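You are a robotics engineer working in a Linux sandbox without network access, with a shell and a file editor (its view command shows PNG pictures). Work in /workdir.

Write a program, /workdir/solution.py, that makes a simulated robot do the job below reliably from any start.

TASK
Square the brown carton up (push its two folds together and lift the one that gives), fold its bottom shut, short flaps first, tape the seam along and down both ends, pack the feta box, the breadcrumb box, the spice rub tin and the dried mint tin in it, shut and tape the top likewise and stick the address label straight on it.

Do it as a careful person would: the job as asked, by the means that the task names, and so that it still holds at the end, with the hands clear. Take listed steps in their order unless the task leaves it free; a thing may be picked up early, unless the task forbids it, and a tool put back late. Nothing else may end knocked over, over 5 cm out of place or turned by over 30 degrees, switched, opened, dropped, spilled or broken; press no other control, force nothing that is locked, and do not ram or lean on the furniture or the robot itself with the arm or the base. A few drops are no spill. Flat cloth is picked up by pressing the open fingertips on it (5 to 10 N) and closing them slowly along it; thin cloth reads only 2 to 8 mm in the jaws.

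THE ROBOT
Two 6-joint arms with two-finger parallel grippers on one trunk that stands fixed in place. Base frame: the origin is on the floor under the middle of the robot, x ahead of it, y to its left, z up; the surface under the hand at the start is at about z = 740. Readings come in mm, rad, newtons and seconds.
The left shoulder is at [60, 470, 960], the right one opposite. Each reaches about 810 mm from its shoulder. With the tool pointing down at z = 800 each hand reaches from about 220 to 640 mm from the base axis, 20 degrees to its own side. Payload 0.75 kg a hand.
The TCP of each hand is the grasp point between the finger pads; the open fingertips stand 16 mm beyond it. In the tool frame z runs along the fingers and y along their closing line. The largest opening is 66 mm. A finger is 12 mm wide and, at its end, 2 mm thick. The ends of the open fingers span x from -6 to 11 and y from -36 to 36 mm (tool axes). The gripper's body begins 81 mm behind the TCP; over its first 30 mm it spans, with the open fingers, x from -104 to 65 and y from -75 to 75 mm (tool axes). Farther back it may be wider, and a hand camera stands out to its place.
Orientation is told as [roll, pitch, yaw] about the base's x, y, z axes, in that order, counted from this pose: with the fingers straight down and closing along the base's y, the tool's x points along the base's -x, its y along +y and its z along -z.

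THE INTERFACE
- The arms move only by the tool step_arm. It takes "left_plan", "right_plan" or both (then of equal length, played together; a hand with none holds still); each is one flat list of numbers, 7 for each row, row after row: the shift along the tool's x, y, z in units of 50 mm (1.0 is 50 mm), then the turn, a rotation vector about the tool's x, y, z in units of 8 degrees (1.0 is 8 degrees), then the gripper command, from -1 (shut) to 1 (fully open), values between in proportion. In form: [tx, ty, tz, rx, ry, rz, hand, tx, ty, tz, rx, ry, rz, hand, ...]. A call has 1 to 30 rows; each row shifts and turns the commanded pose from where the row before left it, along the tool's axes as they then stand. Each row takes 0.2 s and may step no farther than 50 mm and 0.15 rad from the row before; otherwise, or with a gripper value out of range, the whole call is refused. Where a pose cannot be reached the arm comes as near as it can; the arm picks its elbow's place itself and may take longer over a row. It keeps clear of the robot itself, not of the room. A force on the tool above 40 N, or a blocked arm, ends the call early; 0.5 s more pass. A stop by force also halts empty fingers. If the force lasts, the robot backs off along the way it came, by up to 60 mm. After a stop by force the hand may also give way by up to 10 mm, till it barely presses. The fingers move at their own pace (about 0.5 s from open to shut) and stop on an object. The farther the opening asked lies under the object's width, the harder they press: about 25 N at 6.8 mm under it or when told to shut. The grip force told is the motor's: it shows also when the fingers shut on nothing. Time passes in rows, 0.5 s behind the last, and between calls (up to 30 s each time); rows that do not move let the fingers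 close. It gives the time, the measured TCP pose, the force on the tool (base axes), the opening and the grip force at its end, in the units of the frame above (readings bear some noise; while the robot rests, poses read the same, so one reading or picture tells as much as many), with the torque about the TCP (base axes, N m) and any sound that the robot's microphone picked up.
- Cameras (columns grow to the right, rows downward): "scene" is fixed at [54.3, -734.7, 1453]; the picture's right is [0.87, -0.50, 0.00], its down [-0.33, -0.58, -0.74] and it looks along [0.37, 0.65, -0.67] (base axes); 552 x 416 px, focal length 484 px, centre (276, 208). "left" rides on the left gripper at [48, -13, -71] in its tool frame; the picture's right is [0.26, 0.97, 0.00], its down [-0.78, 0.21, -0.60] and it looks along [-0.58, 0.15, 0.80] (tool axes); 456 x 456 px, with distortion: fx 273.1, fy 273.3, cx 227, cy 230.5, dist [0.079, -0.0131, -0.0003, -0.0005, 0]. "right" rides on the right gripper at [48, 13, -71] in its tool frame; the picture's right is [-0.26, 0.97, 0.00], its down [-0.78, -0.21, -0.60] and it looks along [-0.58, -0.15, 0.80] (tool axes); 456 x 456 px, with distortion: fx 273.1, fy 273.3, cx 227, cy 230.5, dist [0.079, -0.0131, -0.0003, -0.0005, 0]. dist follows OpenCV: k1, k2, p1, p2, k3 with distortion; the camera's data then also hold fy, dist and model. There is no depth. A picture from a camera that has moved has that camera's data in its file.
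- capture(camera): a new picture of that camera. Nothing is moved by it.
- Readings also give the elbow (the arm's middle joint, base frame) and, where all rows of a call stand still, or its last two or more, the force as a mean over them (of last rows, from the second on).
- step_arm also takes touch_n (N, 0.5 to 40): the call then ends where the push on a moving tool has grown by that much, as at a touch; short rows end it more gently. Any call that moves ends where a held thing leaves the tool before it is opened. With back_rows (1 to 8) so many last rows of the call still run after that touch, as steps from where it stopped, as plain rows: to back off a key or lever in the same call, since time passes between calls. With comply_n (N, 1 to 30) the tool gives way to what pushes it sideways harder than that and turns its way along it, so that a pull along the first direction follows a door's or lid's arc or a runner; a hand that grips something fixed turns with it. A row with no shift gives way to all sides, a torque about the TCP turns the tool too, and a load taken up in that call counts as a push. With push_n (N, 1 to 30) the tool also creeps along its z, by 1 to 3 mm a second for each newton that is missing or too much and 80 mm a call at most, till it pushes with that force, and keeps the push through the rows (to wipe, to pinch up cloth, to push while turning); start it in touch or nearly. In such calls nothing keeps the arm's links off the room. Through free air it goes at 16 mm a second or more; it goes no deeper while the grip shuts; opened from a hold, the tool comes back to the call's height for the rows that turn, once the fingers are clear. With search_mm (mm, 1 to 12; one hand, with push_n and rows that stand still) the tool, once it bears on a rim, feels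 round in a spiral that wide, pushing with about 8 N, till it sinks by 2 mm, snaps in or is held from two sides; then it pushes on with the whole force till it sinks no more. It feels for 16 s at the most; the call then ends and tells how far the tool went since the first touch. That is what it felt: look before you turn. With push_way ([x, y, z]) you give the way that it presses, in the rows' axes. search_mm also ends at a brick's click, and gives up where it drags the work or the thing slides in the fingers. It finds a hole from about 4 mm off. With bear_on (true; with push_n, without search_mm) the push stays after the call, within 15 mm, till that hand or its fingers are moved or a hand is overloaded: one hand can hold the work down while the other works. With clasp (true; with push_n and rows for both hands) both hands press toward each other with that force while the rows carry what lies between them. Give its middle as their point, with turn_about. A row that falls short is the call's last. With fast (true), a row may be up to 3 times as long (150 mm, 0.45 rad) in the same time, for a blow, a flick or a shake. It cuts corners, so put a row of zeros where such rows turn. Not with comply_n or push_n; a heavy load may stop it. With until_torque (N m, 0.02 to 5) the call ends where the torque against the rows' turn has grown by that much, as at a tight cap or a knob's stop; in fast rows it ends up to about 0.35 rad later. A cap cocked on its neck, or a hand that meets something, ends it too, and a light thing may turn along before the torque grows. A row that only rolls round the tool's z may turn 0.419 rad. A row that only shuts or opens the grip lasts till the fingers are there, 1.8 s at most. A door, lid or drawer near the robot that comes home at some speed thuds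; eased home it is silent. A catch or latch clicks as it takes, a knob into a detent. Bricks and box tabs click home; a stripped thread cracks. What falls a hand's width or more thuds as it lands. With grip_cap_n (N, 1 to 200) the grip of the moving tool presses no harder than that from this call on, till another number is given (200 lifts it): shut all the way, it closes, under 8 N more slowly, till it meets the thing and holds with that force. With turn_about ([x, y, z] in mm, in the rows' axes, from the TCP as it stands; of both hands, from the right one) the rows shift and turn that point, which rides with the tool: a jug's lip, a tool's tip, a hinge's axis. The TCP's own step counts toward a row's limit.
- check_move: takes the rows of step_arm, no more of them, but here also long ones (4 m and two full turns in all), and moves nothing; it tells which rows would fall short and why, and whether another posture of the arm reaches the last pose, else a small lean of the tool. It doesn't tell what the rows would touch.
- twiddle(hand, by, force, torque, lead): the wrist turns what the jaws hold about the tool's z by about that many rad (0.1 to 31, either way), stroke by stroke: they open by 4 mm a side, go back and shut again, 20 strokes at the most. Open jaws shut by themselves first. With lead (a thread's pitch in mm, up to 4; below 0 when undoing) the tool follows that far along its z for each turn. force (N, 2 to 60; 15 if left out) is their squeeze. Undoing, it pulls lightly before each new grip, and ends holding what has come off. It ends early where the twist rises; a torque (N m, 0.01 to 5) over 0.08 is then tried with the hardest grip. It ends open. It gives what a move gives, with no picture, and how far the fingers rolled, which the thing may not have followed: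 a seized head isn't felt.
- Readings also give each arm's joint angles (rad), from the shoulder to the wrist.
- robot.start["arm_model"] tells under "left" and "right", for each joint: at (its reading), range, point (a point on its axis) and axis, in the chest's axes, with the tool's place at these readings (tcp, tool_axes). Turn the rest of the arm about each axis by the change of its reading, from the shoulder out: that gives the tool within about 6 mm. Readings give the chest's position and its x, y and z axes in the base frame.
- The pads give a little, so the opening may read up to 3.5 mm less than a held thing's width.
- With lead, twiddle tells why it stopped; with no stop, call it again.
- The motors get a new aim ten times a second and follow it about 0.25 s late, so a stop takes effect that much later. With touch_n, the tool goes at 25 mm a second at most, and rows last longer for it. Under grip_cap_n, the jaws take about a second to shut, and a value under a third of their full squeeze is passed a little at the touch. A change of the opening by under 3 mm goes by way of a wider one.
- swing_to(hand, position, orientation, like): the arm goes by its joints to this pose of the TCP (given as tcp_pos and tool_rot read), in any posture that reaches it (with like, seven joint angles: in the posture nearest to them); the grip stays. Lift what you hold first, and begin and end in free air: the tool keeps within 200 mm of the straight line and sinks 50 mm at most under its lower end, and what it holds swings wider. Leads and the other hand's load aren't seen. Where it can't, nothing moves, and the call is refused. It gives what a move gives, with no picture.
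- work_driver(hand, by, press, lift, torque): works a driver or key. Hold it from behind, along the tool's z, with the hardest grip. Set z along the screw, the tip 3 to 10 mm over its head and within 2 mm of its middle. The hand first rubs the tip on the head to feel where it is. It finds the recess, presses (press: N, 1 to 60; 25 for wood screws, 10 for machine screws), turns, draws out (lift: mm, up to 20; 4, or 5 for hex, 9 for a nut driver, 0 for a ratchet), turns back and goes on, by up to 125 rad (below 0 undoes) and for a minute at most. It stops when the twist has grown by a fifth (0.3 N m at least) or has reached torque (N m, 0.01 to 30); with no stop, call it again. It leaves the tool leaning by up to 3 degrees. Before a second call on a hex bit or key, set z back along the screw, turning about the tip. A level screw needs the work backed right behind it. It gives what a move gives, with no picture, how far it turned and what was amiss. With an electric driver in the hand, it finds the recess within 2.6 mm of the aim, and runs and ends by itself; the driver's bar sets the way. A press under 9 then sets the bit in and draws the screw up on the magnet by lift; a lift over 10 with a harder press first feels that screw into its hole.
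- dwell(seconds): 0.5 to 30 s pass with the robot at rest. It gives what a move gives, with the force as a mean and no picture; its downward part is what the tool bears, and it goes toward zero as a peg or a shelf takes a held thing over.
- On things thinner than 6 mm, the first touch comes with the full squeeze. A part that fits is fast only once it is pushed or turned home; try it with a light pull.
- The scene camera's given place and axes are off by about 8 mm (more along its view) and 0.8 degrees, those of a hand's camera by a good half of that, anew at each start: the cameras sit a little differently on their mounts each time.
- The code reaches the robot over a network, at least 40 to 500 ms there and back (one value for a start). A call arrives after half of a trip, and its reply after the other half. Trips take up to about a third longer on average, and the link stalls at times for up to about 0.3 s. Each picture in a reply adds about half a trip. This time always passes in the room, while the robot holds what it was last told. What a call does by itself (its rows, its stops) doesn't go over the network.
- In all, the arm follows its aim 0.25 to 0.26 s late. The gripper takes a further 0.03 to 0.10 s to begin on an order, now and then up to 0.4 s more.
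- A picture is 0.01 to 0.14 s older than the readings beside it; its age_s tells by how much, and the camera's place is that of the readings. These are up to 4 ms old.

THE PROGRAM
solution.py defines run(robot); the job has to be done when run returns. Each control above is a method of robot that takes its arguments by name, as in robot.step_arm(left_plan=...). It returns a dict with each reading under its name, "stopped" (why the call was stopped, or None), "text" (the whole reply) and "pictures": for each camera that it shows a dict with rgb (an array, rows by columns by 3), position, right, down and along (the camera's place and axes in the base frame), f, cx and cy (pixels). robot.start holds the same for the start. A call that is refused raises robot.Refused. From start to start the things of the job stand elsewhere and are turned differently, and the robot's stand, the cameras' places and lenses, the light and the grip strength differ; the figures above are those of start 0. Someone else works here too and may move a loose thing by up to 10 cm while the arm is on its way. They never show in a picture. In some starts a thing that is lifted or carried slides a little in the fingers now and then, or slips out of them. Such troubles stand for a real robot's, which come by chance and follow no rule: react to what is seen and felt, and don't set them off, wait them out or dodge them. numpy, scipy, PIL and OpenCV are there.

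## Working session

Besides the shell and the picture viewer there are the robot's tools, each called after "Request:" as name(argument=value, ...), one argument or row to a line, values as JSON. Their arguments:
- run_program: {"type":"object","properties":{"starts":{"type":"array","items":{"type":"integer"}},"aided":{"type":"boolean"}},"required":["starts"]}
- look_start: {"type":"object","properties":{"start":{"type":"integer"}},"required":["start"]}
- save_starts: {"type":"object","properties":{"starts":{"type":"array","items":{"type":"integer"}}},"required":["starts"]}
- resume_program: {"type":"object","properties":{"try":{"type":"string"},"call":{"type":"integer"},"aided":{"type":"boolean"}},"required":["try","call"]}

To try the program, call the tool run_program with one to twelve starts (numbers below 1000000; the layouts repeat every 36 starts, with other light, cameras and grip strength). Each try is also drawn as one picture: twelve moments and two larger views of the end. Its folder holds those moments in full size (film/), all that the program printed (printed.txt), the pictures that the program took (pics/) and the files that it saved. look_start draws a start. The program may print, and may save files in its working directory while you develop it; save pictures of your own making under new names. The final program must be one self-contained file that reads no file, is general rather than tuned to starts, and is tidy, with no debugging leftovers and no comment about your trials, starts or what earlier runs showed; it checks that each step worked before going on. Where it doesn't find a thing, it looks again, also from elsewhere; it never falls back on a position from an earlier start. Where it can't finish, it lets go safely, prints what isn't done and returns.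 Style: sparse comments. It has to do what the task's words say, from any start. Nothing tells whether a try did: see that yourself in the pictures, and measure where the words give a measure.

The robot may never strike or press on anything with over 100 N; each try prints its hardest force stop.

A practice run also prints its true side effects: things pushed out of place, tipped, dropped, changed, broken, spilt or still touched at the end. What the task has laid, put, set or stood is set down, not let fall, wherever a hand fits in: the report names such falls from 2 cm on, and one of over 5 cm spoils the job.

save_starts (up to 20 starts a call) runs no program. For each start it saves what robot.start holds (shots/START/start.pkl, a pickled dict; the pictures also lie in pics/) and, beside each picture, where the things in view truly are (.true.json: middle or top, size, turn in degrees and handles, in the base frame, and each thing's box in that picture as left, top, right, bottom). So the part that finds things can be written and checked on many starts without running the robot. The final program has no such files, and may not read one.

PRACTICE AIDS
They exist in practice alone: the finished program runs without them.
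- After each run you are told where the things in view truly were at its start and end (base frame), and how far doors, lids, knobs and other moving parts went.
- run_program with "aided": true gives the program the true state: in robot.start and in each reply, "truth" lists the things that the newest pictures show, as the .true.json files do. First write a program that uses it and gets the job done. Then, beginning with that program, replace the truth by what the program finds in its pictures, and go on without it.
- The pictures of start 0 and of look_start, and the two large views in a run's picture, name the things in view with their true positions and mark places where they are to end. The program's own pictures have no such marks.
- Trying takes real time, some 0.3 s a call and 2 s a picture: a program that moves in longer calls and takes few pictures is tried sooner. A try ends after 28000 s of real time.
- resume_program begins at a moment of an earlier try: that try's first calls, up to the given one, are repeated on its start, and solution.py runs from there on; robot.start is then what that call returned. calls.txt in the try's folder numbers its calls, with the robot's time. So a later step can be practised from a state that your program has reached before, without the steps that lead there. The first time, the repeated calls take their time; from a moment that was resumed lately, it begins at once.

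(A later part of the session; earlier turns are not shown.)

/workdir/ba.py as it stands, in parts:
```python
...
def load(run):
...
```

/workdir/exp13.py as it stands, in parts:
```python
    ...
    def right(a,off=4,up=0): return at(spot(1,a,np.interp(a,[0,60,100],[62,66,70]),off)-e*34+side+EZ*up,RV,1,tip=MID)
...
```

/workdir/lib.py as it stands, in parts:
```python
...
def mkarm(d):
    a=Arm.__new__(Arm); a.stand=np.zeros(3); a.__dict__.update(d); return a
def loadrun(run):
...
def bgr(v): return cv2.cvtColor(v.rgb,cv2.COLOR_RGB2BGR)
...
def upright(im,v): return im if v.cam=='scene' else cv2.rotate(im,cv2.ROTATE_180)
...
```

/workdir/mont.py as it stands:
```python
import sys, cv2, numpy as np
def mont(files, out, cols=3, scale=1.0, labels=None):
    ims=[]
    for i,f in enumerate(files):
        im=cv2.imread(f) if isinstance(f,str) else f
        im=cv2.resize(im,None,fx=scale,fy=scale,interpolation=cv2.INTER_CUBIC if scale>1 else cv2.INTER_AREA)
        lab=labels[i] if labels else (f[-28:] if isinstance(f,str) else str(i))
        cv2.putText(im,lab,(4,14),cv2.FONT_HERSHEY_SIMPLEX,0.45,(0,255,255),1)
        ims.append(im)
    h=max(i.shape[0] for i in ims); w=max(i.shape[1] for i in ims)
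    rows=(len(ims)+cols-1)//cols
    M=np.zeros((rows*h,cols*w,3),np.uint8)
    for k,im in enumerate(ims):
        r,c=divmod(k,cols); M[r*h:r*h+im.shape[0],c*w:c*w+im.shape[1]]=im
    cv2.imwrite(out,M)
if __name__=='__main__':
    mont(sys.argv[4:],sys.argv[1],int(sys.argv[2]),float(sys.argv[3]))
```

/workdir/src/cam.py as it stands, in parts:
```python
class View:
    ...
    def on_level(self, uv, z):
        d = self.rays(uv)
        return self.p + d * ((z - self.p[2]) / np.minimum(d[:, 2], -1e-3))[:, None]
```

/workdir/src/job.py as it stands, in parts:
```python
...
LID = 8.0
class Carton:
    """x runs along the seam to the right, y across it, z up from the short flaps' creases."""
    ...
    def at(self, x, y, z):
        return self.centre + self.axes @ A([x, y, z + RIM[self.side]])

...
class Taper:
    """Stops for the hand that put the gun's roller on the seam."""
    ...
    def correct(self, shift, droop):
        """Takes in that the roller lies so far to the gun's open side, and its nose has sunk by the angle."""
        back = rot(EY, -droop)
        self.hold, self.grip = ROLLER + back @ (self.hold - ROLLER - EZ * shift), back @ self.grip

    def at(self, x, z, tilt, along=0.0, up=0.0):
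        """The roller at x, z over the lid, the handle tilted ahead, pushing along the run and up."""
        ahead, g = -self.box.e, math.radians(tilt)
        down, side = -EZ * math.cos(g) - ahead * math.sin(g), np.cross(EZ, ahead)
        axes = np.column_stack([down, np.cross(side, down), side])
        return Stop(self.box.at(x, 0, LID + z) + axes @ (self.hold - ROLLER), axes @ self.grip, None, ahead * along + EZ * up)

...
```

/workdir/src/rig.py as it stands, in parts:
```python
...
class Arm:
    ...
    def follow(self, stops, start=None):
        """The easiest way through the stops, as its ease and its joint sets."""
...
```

```bash
cd /workdir && python3 - <<'E'
from lib import *
ims=[];names=[]
for r,ns in (('045',(151,152,157,160,162)),('046',None)):
    log,V,arms=loadrun(r)
    for v in V:
        if ns is None or v.n in ns: ims.append(upright(bgr(v),v)); names.append(f'{v.n}')
mont(ims,'v/a.png',3,1.0,names)
E
```

```text
(no output)
```

View /workdir/v/a.png

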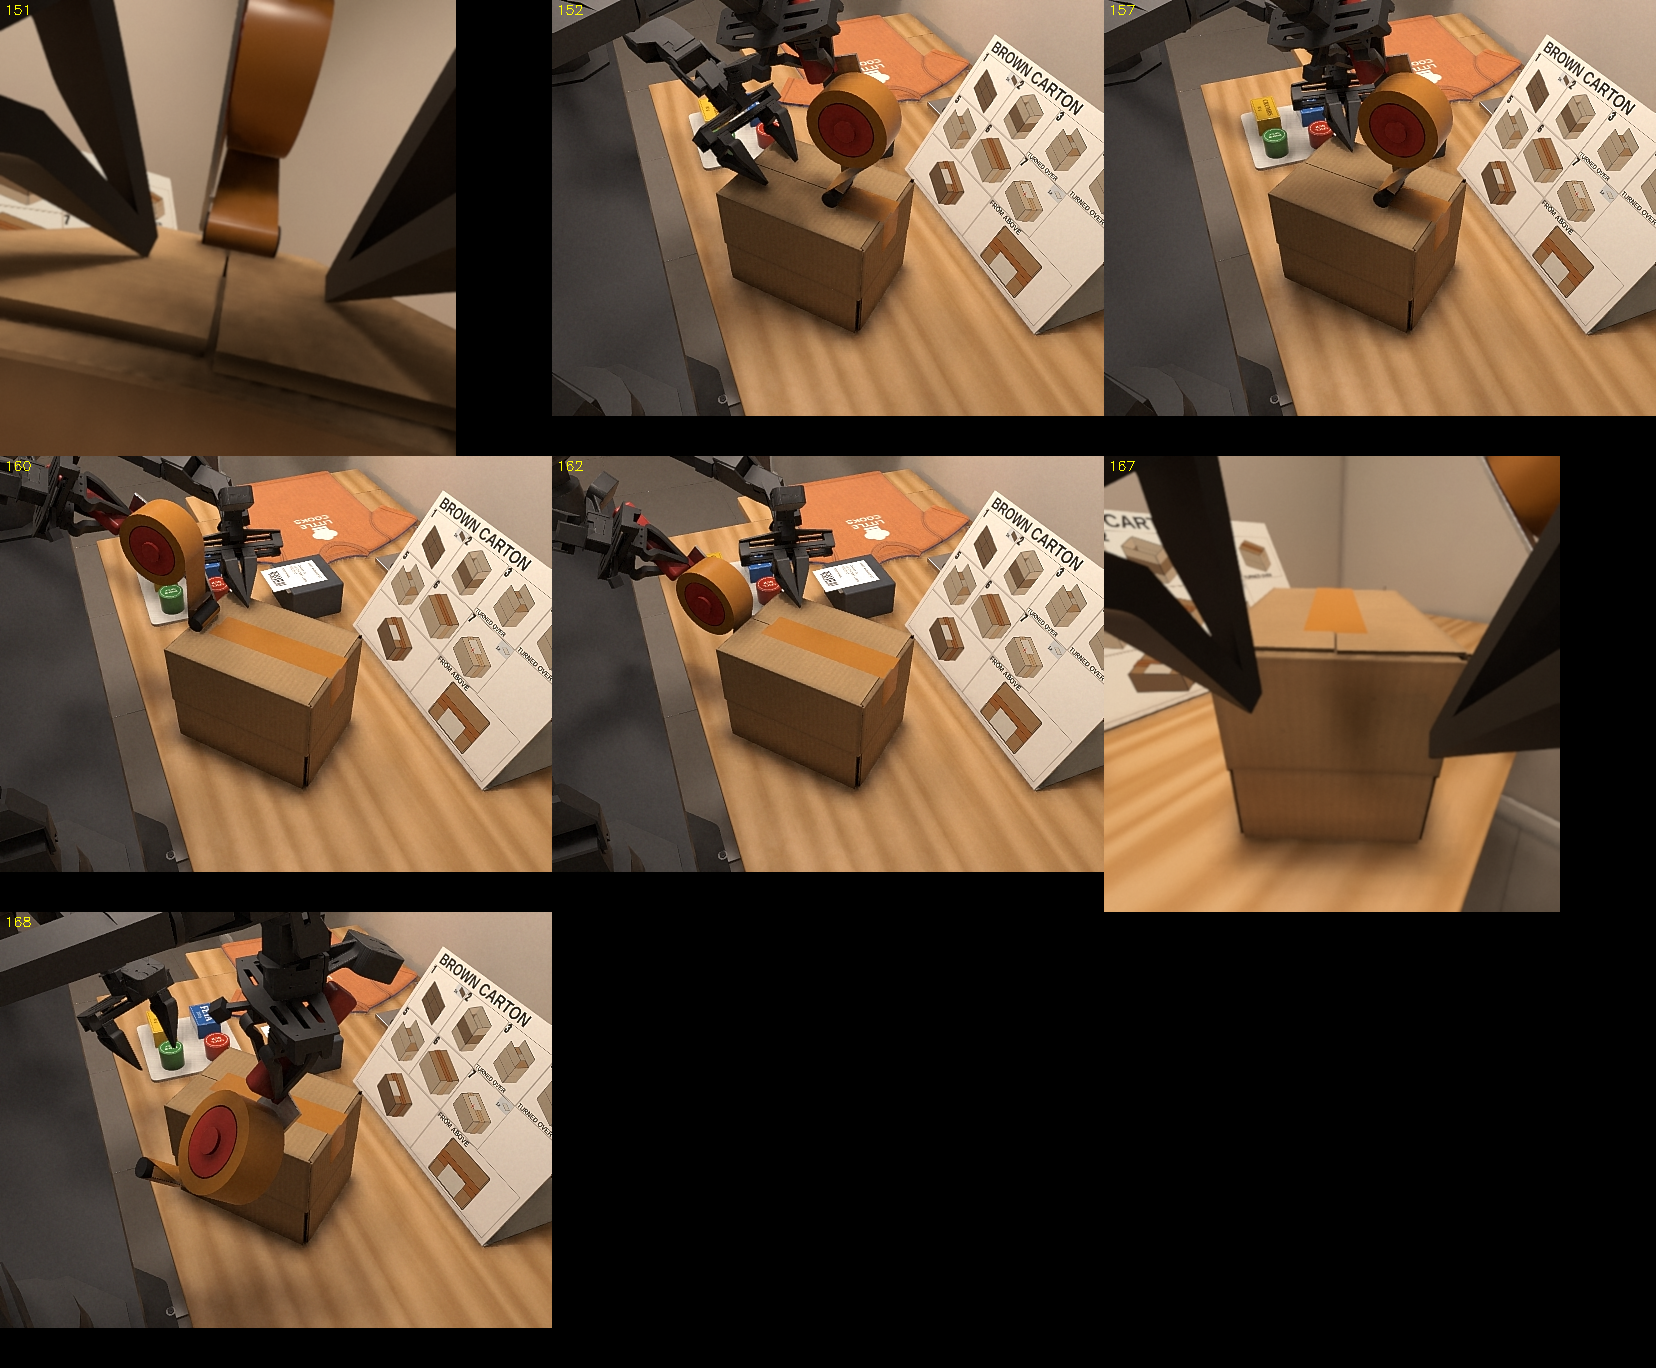

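```bash
cd /workdir
cat > /tmp/s2.py <<'E'
import sys; sys.path.insert(0,'/workdir')
from lib import *
import lib,pickle
st=pickle.load(open('/workdir/runs/040_start25/ck_held.pkl','rb')); right=mkarm(st['right']); right.offset*=0
for droop in (0,8):
 for G in (65,75,90):
  for side in ('bottom','top'):
    for C in ((415,-230),(415,-160)):
      out=[]
      for turn in range(-65,-24,10):
        box=Carton(C,turn,side); tp=Taper(box); tp.correct(-2.9*droop,droop)
        way=[tp.at(150,-50,8),tp.at(130,12,8),tp.at(45,12,20),tp.at(-100,12,G),tp.at(-131,-72,G),tp.at(-131,-72,45)]
        e,w=right.follow(way); out.append(f'{turn}:{e:.0f}')
      print(droop,G,side,C,*out)
E
python3 /tmp/s2.py
python3 - <<'E'
from lib import *
log,V,arms=loadrun('046'); v=V[0]; box=Carton([412,-231],-50.4,'bottom')
for u,w in ((1335-1104,632-456),(1335-1104,588-456),(1337-1104,652-456)): print(((v.on_level([[455-u,455-w]],925.5)[0]-box.at(0,0,LID))@box.axes).round())
E
```

```text
0 65 bottom (415, -230) -65:21 -55:26 -45:29 -35:24 -25:18
0 65 bottom (415, -160) -65:-99 -55:19 -45:28 -35:26 -25:20
0 65 top (415, -230) -65:6 -55:15 -45:14 -35:8 -25:-99
0 65 top (415, -160) -65:-99 -55:8 -45:16 -35:14 -25:-99
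0 75 bottom (415, -230) -65:12 -55:25 -45:29 -35:22 -25:16
0 75 bottom (415, -160) -65:-99 -55:10 -45:24 -35:26 -25:19
0 75 top (415, -230) -65:3 -55:15 -45:14 -35:-99 -25:-99
0 75 top (415, -160) -65:-99 -55:1 -45:15 -35:14 -25:-99
0 90 bottom (415, -230) -65:-99 -55:13 -45:22 -35:21 -25:13
0 90 bottom (415, -160) -65:-99 -55:-99 -45:12 -35:22 -25:17
0 90 top (415, -230) -65:-99 -55:1 -45:10 -35:-99 -25:2
0 90 top (415, -160) -65:-99 -55:-99 -45:0 -35:10 -25:-99
8 65 bottom (415, -230) -65:15 -55:29 -45:40 -35:35 -25:29
8 65 bottom (415, -160) -65:-99 -55:11 -45:28 -35:39 -25:32
8 65 top (415, -230) -65:9 -55:21 -45:26 -35:21 -25:15
8 65 top (415, -160) -65:-99 -55:5 -45:20 -35:26 -25:20
8 75 bottom (415, -230) -65:3 -55:20 -45:31 -35:34 -25:27
8 75 bottom (415, -160) -65:-99 -55:-99 -45:19 -35:31 -25:31
8 75 top (415, -230) -65:-99 -55:11 -45:21 -35:20 -25:15
8 75 top (415, -160) -65:-99 -55:-99 -45:10 -35:21 -25:19
8 90 bottom (415, -230) -65:-99 -55:7 -45:18 -35:26 -25:25
8 90 bottom (415, -160) -65:-99 -55:-99 -45:6 -35:18 -25:27
8 90 top (415, -230) -65:-99 -55:-99 -45:7 -35:14 -25:-99
8 90 top (415, -160) -65:-99 -55:-99 -45:-99 -35:7 -25:14
[-91.   1.   0.]
[98. -1.  0.]
[-129.   -0.    0.]
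```

```bash
cd /workdir && ls && ls runs | tail -20 && wc -l src/*.py && cat mk.sh
```

```text
__pycache__
ba.py
calib0.py
calib1.py
calib2.py
calib3.py
chk004.py
chkcal.py
dry.py
exp1.py
exp10.py
exp11.py
exp12.py
exp13.py
exp14.py
exp15.py
exp16.py
exp17.py
exp18.py
exp19.py
exp2.py
exp20.py
exp21.py
exp3.py
exp4.py
exp5.py
exp6.py
exp7.py
exp8.py
exp9.py
feas.py
feas2.py
gunm.py
hdr.py
hull.py
lay.py
lg.py
lib.py
mk.sh
mont.py
overlay.py
pickviews.py
pics
plans.py
plot.py
runs
servo1.py
servo2.py
servo3.py
servo4.py
shots
solution.py
src
start0
v
027_start25
028_start25
029_start25
030_start25
031_start25
032_start25
033_start25
034_start25
035_start25
036_start25
037_start25
038_start25
039_start25
040_start25
041_start25
042_start25
043_start25
044_start25
045_start25
046_start25
  112 src/base.py
   51 src/body.py
  159 src/calib.py
   31 src/cam.py
   66 src/dev.py
  271 src/job.py
  298 src/rig.py
  988 total
#!/bin/bash
cd /workdir; cat $(for f in base cam body rig calib see job; do [ -f src/$f.py ] && echo src/$f.py; done) src/dev.py hdr.py $1 > solution.py; python3 -m py_compile solution.py
```

```bash
cd /workdir && cat src/base.py src/cam.py src/body.py
```

```text
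import collections
import functools
import math
import numpy as np
import cv2
from scipy.spatial.transform import Rotation as Rot
from scipy.optimize import least_squares

A = np.array
TABLE = 740.0
DOWN = np.diag([-1.0, 1.0, -1.0])
EX, EY, EZ = np.eye(3)
TIP = A([-1.5, 0.0, 15.5])
SIDE = {'left': -1.0, 'right': 1.0}
Q_LO = A([-3.054, -1.815, 0.2, -3.054, -1.832, -3.054])
Q_HI = A([3.054, 1.221, 3.106, 3.054, 2.199, 3.054])
UPPER, BEND, FORE, HAND = math.hypot(300, 60), math.atan2(60, 300), 300.0, 199.8


def unit(v):
    v = np.asarray(v, float)
    return v / (np.linalg.norm(v) + 1e-12)


def rot(axis, deg):
    return cv2.Rodrigues(unit(axis) * math.radians(deg))[0]


def rotvec(R):
    return Rot.from_matrix(R).as_rotvec()


def from_rotvec(v):
    return cv2.Rodrigues(np.asarray(v, float))[0]


def tool_axes(z, y=None, x=None):
    z = unit(z)
    if y is None:
        y = np.cross(z, x)
    y = unit(np.asarray(y, float) - z * np.dot(y, z))
    return np.column_stack([np.cross(y, z), y, z])


def heading(deg):
    return A([math.cos(math.radians(deg)), math.sin(math.radians(deg)), 0.0])


def bearing(v):
    return math.degrees(math.atan2(v[1], v[0]))


def lean(deg, toward, roll=0.0):
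    """Tool axes with the fingers leaning from straight down toward a level direction, the camera below."""
    z = -EZ * math.cos(math.radians(deg)) + toward * math.sin(math.radians(deg))
    return tool_axes(z, y=np.cross(EZ, toward)) @ rot(EZ, roll)


def _ry(a):
    c, s = math.cos(a), math.sin(a)
    return A([[c, 0, s], [0, 1, 0], [-s, 0, c]])


def _rz(a):
    c, s = math.cos(a), math.sin(a)
    return A([[c, -s, 0], [s, c, 0], [0, 0, 1]])


def shoulder(hand):
    return A([60.0, -470.0 * SIDE[hand], 960.0])


def chain(hand, q):
    """TCP, tool axes, joint points and joint axes."""
    s, S = SIDE[hand], shoulder(hand)
    R1 = _rz(s * q[0])
    E = S + R1 @ _ry(q[1] + BEND) @ EZ * UPPER
    R3 = R1 @ _ry(q[1] + q[2])
    W = E + R3[:, 2] * FORE
    R4 = R3 @ _rz(s * q[3])
    R5 = R4 @ _ry(q[4])
    R = R5 @ _rz(s * q[5])
    axes = A([s * EZ, R1[:, 1], R1[:, 1], s * R3[:, 2], R4[:, 1], s * R5[:, 2]])
    return W + R[:, 2] * HAND, R, A([S, S, E, W, W, W]), axes


def postures(hand, p, R):
    """All joint sets for a pose, whatever the limits."""
    s = SIDE[hand]
    w = p - R[:, 2] * HAND - shoulder(hand)
    d = np.linalg.norm(w)
    c = (d * d - UPPER ** 2 - FORE ** 2) / (2 * UPPER * FORE)
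    if abs(c) > 1:
        return []
    e = math.acos(c)
    head = math.atan2(w[1], w[0])
    q1 = math.atan2(math.hypot(w[0], w[1]), w[2]) - math.atan2(FORE * math.sin(e), UPPER + FORE * c) - BEND
    M = (_rz(head) @ _ry(q1 + e + BEND)).T @ R
    b = math.acos(max(-1.0, min(1.0, M[2, 2])))
    return [A([s * head, q1, e + BEND, s * math.atan2(k * M[1, 2], k * M[0, 2]), k * b,
               s * math.atan2(k * M[2, 1], -k * M[2, 0])]) for k in (1, -1)]


def slack(q):
    return float(min((q - Q_LO).min(), (Q_HI - q).min()))


def ik(hand, p, R, near=None):
    qs = [q for q in postures(hand, p, R) if slack(q) > 0]
    if not qs:
        return None
    return qs[0] if near is None else min(qs, key=lambda q: np.abs(q - near).sum())
class View:
    """A picture with its camera; R holds the picture's right, down and along as columns."""

    def __init__(self, pic):
        self.rgb = np.ascontiguousarray(pic['rgb'])
        self.p = A(pic['position'], float)
        u, _, vt = np.linalg.svd(np.column_stack([pic['right'], pic['down'], pic['along']]))
        self.R = u @ vt
        self.f = A([pic['f'], pic.get('fy', pic['f'])], float)
        self.c = A([pic['cx'], pic['cy']], float)
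        self.dist = A(pic.get('dist', np.zeros(5)), float)
        self.h, self.w = self.rgb.shape[:2]

    def project(self, P, p=None, R=None):
        X = (np.asarray(P, float) - (self.p if p is None else p)) @ (self.R if R is None else R)
        z = np.maximum(X[..., 2], 1.0)
        x, y = X[..., 0] / z, X[..., 1] / z
        k1, k2, p1, p2, _ = self.dist
        r2 = np.minimum(x * x + y * y, 3.0)
        k = 1 + k1 * r2 + k2 * r2 * r2
        return np.stack([x * k + 2 * p1 * x * y + p2 * (r2 + 2 * x * x),
                         y * k + p1 * (r2 + 2 * y * y) + 2 * p2 * x * y], -1) * self.f + self.c

    def rays(self, uv):
        n = (np.asarray(uv, float).reshape(-1, 2) - self.c) / self.f
        n = cv2.undistortPoints(n.reshape(-1, 1, 2), np.eye(3), self.dist).reshape(-1, 2)
        return np.column_stack([n, np.ones(len(n))]) @ self.R.T

    def on_level(self, uv, z):
        d = self.rays(uv)
        return self.p + d * ((z - self.p[2]) / np.minimum(d[:, 2], -1e-3))[:, None]
class Box:
    def __init__(self, centre, axes, size):
        self.centre, self.axes, self.half = A(centre, float), axes, A(size, float) / 2

    def distance(self, points):
        d = np.abs((points - self.centre) @ self.axes) - self.half
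        return np.linalg.norm(np.maximum(d, 0), axis=-1) + np.minimum(d.max(-1), 0)

    def moved(self, p, R):
        return Box(p + R @ self.centre, R @ self.axes, self.half * 2)

    def edges(self, step=14.0):
        lines = [np.linspace(-h, h, 2 + int(2 * h / step)) for h in self.half]
        grid = np.stack(np.meshgrid(*lines), -1).reshape(-1, 3)
        return self.centre + grid[(np.abs(grid) > self.half - 1e-6).sum(1) >= 2] @ self.axes.T


def span(x, y, z):
    ends = A([x, y, z], float)
    return Box(ends.mean(1), np.eye(3), np.abs(ends[:, 1] - ends[:, 0]))


@functools.lru_cache(None)
def hand_shape(hand, opening):
    """The hand as boxes in the tool's axes, and points on them."""
    s, g = SIDE[hand], opening / 2
    boxes = [span((-24, 24), (-75, 75), (-100, -73)), span((-38, 15), (-22, 22), (-133, -100)),
             span((-110, -62), (-22, 22), (-138, -96)), span((-62, -38), (-10, 10), (-133, -117)),
             span((24, 62), (5 * s, 21 * s), (-92, -65)), span((-36, 36), (-36, 36), (-230, -133))]
    for k in (-1, 1):
        boxes += [span(x, (k * g, k * (g + thick)), z) for x, thick, z in (
            ((-2, 10), 4, (5, 15.5)), ((-6, 13), 9, (-7, 5)), ((-14, 16), 15, (-20, -7)),
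            ((-22, 22), 20, (-35, -20)), ((-26, 27), 23, (-73, -35)))]
    return boxes, np.vstack([box.edges() for box in boxes])


def arm_shape(arm, q, grip):
    """Hand and forearm as boxes in the base frame, and points on them."""
    p, R, joints, axes = chain(arm.hand, q)
    boxes, points = hand_shape(arm.hand, round(33 * (grip + 1)))
    fore = Box((joints[2] + joints[3]) / 2 + arm.stand, tool_axes(axes[3], y=axes[1]), (60, 60, FORE + 40))
    return [box.moved(p + arm.stand, R) for box in boxes] + [fore], np.vstack([p + arm.stand + np.vstack([points, arm.held]) @ R.T, fore.edges(25)])


def clearance(points, boxes):
    least = 200.0
    for box in boxes:
        near = points[np.abs(points - box.centre).max(1) < np.linalg.norm(box.half) + least]
        if len(near):
            least = min(least, float(box.distance(near).min()))
    return least
```

```bash
cd /workdir && cat src/rig.py
```

```text
class Failed(Exception):
    pass


# Degrees a joint trails its aim: per N m of weight, for friction, for friction per N m, and per N m of push.
SAG = A([0, 0.193, 0.064, 0.575, 0.047, 0])
DRAG = A([0.15, 0.49, 0.108, 0.066, 0.197, 0.18])
DRAG_LOAD = A([0, 0.082, 0.077, 0.267, 0.2, 0])
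YIELD = A([0.36, 0.25, 0.22, 0.58, 0.6, 0])
ROW_TURN = math.radians(8)
SLACK = np.zeros(3)
PARKED = np.radians([15, -8, 92, 0, 96, 15])
Stop = collections.namedtuple('Stop', 'p R grip push', defaults=(None, SLACK))


def at(point, R, grip=None, push=SLACK, tip=TIP):
    """The stop that has the fingertips at the point, pushing with so many newtons."""
    return Stop(A(point, float) - R @ tip, R, grip, push)


def interpolate(last, groups, speed, turn):
    """Even steps through groups of stops that are reached together."""
    for group in groups:
        group = [b if b.grip is not None else b._replace(grip=a.grip) for a, b in zip(last, (Stop(*g) for g in group))]
        steps = [(b.p - a.p, rotvec(a.R.T @ b.R), b.push - a.push) for a, b in zip(last, group)]
        need = max(max(np.linalg.norm(d) / speed, math.degrees(np.linalg.norm(v)) / turn, np.linalg.norm(f) / 5) for d, v, f in steps)
        n = max(1, math.ceil(need - 1e-3))
        for t in np.arange(1, n + 1) / n:
            yield [Stop(a.p + d * t, a.R @ from_rotvec(v * t), b.grip, a.push + f * t) for a, b, (d, v, f) in zip(last, group, steps)]
        last = group


def told_pose(reply, hand):
    return A(reply[hand + '_tcp_pos'], float), Rot.from_euler('xyz', reply[hand + '_tool_rot']).as_matrix() @ DOWN


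class Arm:
    """Joint angles here are true ones: the readings plus the calibrated offsets."""

    def __init__(self, hand, reply):
        self.hand = hand
        self.offset, self.mount, self.stand = np.zeros(6), np.zeros(6), np.zeros(3)
        self.way, self.trim = np.zeros(6), np.zeros(6)
        self.grip, self.load, self.push = 1.0, None, SLACK
        self.held = np.zeros((0, 3))
        self.read(reply)
        self.aim = told_pose(reply, hand)
        self.goal = self.q

    def read(self, reply):
        self.reading = np.delete(A(reply[self.hand + '_joint angles'], float), 2)
        self.force = A(reply[self.hand + '_contact_force'], float)
        self.opening = reply[self.hand + '_opening']

    @property
    def q(self):
        return self.reading + self.offset

    def place(self, q):
        p, R = chain(self.hand, q)[:2]
        return p + self.stand, R

    @property
    def pose(self):
        return self.place(self.q)

    @property
    def target(self):
        return self.place(self.goal)

    def solve(self, p, R, near=None):
        near = self.goal if near is None else near
        qs = [q for q in postures(self.hand, p - self.stand, R) if slack(q - self.offset) > 0]
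        return min(qs, key=lambda q: np.abs(q - near).sum()) if qs else None

    def lead(self, q):
        p, R, P, axes = chain(self.hand, q)
        masses = [((P[1] + P[2]) / 2, 0.8, 2), ((P[2] + P[3]) / 2, 0.9, 3), (P[3] + R[:, 2] * 80, 0.9, 6)]
        if self.load is not None:
            masses.append((p + R @ self.load[1], self.load[0], 6))
        g = np.zeros(6)
        for c, m, n in masses:
            r = c - P[:n]
            g[:n] += 0.00981 * m * (r[:, 1] * axes[:n, 0] - r[:, 0] * axes[:n, 1])
        push = np.cross(axes, p + R @ TIP - P) @ self.push / 1000
        return np.radians(SAG * g + YIELD * push + self.way * (DRAG + DRAG_LOAD * np.abs(g)))

    def row(self, q, grip, push):
        step = q - self.goal
        self.way = np.clip(self.way + step / 0.001, -1, 1)
        self.trim *= np.exp(-np.abs(step).max() / 0.5)
        self.goal, self.grip, self.push = q, grip, push
        p, R = chain(self.hand, q - self.offset + self.lead(q) + self.trim)[:2]
        p0, R0 = self.aim
        shift, turn = R0.T @ (p - p0), rotvec(R0.T @ R)
        k = min(1.0, 49.0 / (np.linalg.norm(shift) + 1e-9), 0.147 / (np.linalg.norm(turn) + 1e-9))
        self.aim = p0 + R0 @ shift * k, R0 @ from_rotvec(turn * k)
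        return [*(shift * k / 50), *(turn * k / ROW_TURN), grip]

    def wait(self, rows=1):
        return [(self.goal, self.grip, self.push)] * rows

    def here(self):
        return Stop(*self.target, self.grip, self.push)

    def line(self, stops, speed=25.0, turn=6.0):
        """Rows (joints, grip, push) through the stops, at mm and degrees a row."""
        return self.rows([stop for stop, in interpolate([self.here()], [[s] for s in stops], speed, turn)])

    def rows(self, stops):
        q, rows = self.goal, []
        for stop in stops:
            q, last = self.solve(stop.p, stop.R, q), q
            if q is None or np.abs(q - last).max() > 0.7:
                raise Failed(f'the {self.hand} arm cannot reach {np.round(stop.p)}')
            rows.append((q, stop.grip, stop.push))
        return rows

    def ease(self, q):
        """Degrees to spare before a joint's stop, a stretched elbow or a straight wrist."""
        return math.degrees(min(slack(q - self.offset), q[2] - 0.4, abs(q[4]) - 0.08))

    def follow(self, stops, start=None):
        """The easiest way through the stops, as its ease and its joint sets."""
        first = Stop(*stops[0])
        path = [first] + [s for s, in interpolate([first], [[s] for s in stops[1:]], 45, 12)]
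        best = -99.0, None
        for q in postures(self.hand, first.p - self.stand, first.R) if start is None else [start]:
            qs = [q]
            for stop in path:
                q = self.solve(stop.p, stop.R, q)
                if q is None or np.abs(q - qs[-1]).max() > 0.9:
                    break
                qs.append(q)
            else:
                ease = min(map(self.ease, qs[1:]))
                if ease > best[0]:
                    best = ease, [(q, stop.grip) for q, stop in zip(qs[1:], path)]
        return best

    def swing(self, stations, speed=36.0, grip=None):
        """Rows that go by the joints through the given postures."""
        q, rows = self.goal, []
        for q1 in stations:
            poses = [chain(self.hand, q + (q1 - q) * t)[:2] for t in np.linspace(0, 1, 7)]
            need = max(max(np.linalg.norm(a[0] - b[0]) / speed, np.linalg.norm(rotvec(a[1].T @ b[1])) / (speed / 290))
                       for a, b in zip(poses, poses[1:]))
            n = max(1, math.ceil(max(6 * need, np.abs(q1 - q).max() / 0.16)))
            rows += [(q + (q1 - q) * t, self.grip if grip is None else grip, SLACK) for t in np.arange(1, n + 1) / n]
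            q = q1
        return rows

    def camera(self, shot):
        """True place and axes of the hand camera for a shot (joint readings, told place, told axes)."""
        reading, place, axes = shot
        p0, R0 = chain(self.hand, reading)[:2]
        p, R = self.place(reading + self.offset)
        return p + R @ (R0.T @ (place - p0) + self.mount[:3]), R @ from_rotvec(self.mount[3:]) @ R0.T @ axes


class Rig:
    def __init__(self, robot):
        self.robot = robot
        self.left, self.right = Arm('left', robot.start), Arm('right', robot.start)
        self.arms = {'left': self.left, 'right': self.right}
        self.reply = robot.start
        self.world = {}

    def call(self, name, **args):
        reply = getattr(self.robot, name)(**args)
        if 'left_tcp_pos' in reply:
            self.reply = reply
            for arm in self.arms.values():
                arm.read(reply)
        return reply

    def play(self, plans, rest=0, **options):
        """Runs {arm: rows} together; returns why it stopped, or None."""
        n = max(len(rows) for rows in plans.values()) + rest
        for start in range(0, n, 30):
            args = {}
            for arm, rows in plans.items():
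                part = [rows[min(i, len(rows) - 1)] for i in range(start, min(start + 30, n))]
                args[arm.hand + '_plan'] = [float(x) for row in part for x in arm.row(*row)]
            stopped = self.call('step_arm', **args, **options)['stopped']
            if stopped:
                for arm in plans:
                    arm.aim, arm.goal, arm.push = told_pose(self.reply, arm.hand), arm.q, SLACK
                return stopped
        return None

    def swing_to(self, arm, q):
        """A move through free air that also fixes where the robot's aim lies."""
        arm.way, arm.trim, arm.goal, arm.push = np.sign(q - arm.goal), np.zeros(6), q, SLACK
        told = q - arm.offset + arm.lead(q)
        arm.aim = p, R = chain(arm.hand, told)[:2]
        self.call('swing_to', hand=arm.hand, position=p.tolist(), like=np.insert(told, 2, 0).tolist(),
                  orientation=Rot.from_matrix(R @ DOWN).as_euler('xyz').tolist())

    def go(self, arm, *points, speed=25.0, turn=6.0, rest=0, **options):
        return self.play({arm: arm.line(points, speed, turn)}, rest, **options)

    def both(self, pairs, speed=25.0, turn=6.0, rest=0, **options):
        """Takes the hands together through pairs of stops (left, right)."""
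        left, right = zip(*interpolate([self.left.here(), self.right.here()], pairs, speed, turn))
        return self.play({self.left: self.left.rows(left), self.right: self.right.rows(right)}, rest, **options)

    def room(self, arm, way, but=()):
        """Least clearance along a way of (joints, grip) from the table, the things and the other arm."""
        other = self.right if arm is self.left else self.left
        boxes = [box for name, parts in self.world.items() if name not in but for box in parts]
        if 'arm' not in but:
            boxes += arm_shape(other, other.goal, other.grip)[0]
        points = np.vstack([arm_shape(arm, q, arm.grip if grip is None else grip)[1] for q, grip, *_ in way])
        return min(clearance(points, boxes), 1e3 if 'table' in but else points[:, 2].min() - TABLE)

    def choose(self, arm, options, but=('carton', 'table', 'arm'), enough=12.0):
        """The first of the {option: stops} with ease and room to spare, else the best; and its first posture."""
        best = -99.0, None, None
        for option, stops in options.items():
            score, way = arm.follow(stops)
            if way and score > best[0]:
                score = min(score, self.room(arm, way, but))
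                if score > best[0]:
                    best = score, option, way[0][0]
            if best[0] >= enough:
                break
        self.chose = best[:2]
        if best[0] < -6:
            raise Failed(f'the {arm.hand} arm finds no room to work')
        return best[1:]

    def travel(self, arm, q, grip=None, speed=36.0, but=()):
        """Goes to a posture by the joints, over whatever is in the way."""
        def raised(q, by):
            p, R = arm.place(q)
            inward = unit((shoulder(arm.hand) - p) * [1, 1, 0])
            ups = (arm.solve(p + EZ * by + inward * k, R, q) for k in (0, 40, 90))
            return [up for up in ups if up is not None and np.abs(up - q).max() < 1.2][:1]

        grip = arm.grip if grip is None else grip
        need = min(25.0, self.room(arm, [(arm.goal, arm.grip), (q, grip)], but) - 3)
        best = -1e3, None
        for a, b, parked in ((0, 0, 0), (0, 90, 0), (90, 0, 0), (90, 90, 0), (180, 180, 0), (0, 0, 1), (120, 120, 1)):
            route = (raised(arm.goal, a) if a else []) + [PARKED] * parked + (raised(q, b) if b else []) + [q]
            rows = arm.swing(route, speed, grip)
            room = self.room(arm, rows[::2], but)
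            best = max(best, (room, rows), key=lambda pair: pair[0])
            if room >= need:
                break
        if best[0] < min(need, 0) - 5:
            raise Failed(f'the {arm.hand} arm finds no free way')
        self.play({arm: best[1]})
        if np.abs(arm.q - q).max() > 0.3:
            self.swing_to(arm, q)

    def settle(self, *arms, tolerance=1.2):
        """Trims the aim until the free hands stand where they should."""
        for _ in range(3):
            off = [a for a in arms if np.linalg.norm(a.pose[0] - a.target[0]) > tolerance]
            if not off:
                return
            for arm in off:
                miss = arm.goal - arm.q
                back = (miss * arm.way < 0) & (np.abs(miss) > 0.0015)
                arm.trim += np.where(back, 0.3, 1.0) * miss
                arm.way = np.where(back, np.sign(miss), arm.way)
            self.play({arm: arm.wait() for arm in off})

    def fingers(self, arm, opening, rest=1, **options):
        return self.play({arm: [(arm.goal, grip_for(opening), arm.push)]}, rest, **options)

    def look(self, arm):
        view = View(self.call('capture', camera=arm.hand)['pictures'][arm.hand])
        view.arm, view.shot = arm, (arm.reading, view.p, view.R)
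        view.p, view.R = arm.camera(view.shot)
        return view


def grip_for(opening):
    return float(np.clip(opening / 33.0 - 1, -1, 1))


def camera_frame(hand):
    s = SIDE[hand]
    right = unit([-0.26 * s, 0.97, 0])
    along = A([-0.58, -0.15 * s, 0.80])
    along = unit(along - right * (along @ right))
    return A([48.0, 13.0 * s, -71.0]), np.column_stack([right, np.cross(along, right), along])


def gaze(hand, eye, target, ahead):
    """Tool pose with the camera at eye, looking at target, the picture's bottom toward ahead."""
    place, axes = camera_frame(hand)
    along = unit(A(target, float) - A(eye, float))
    right = unit(np.cross(A(ahead, float), along))
    R = np.column_stack([right, np.cross(along, right), along]) @ axes.T
    return A(eye, float) - R @ place, R
```

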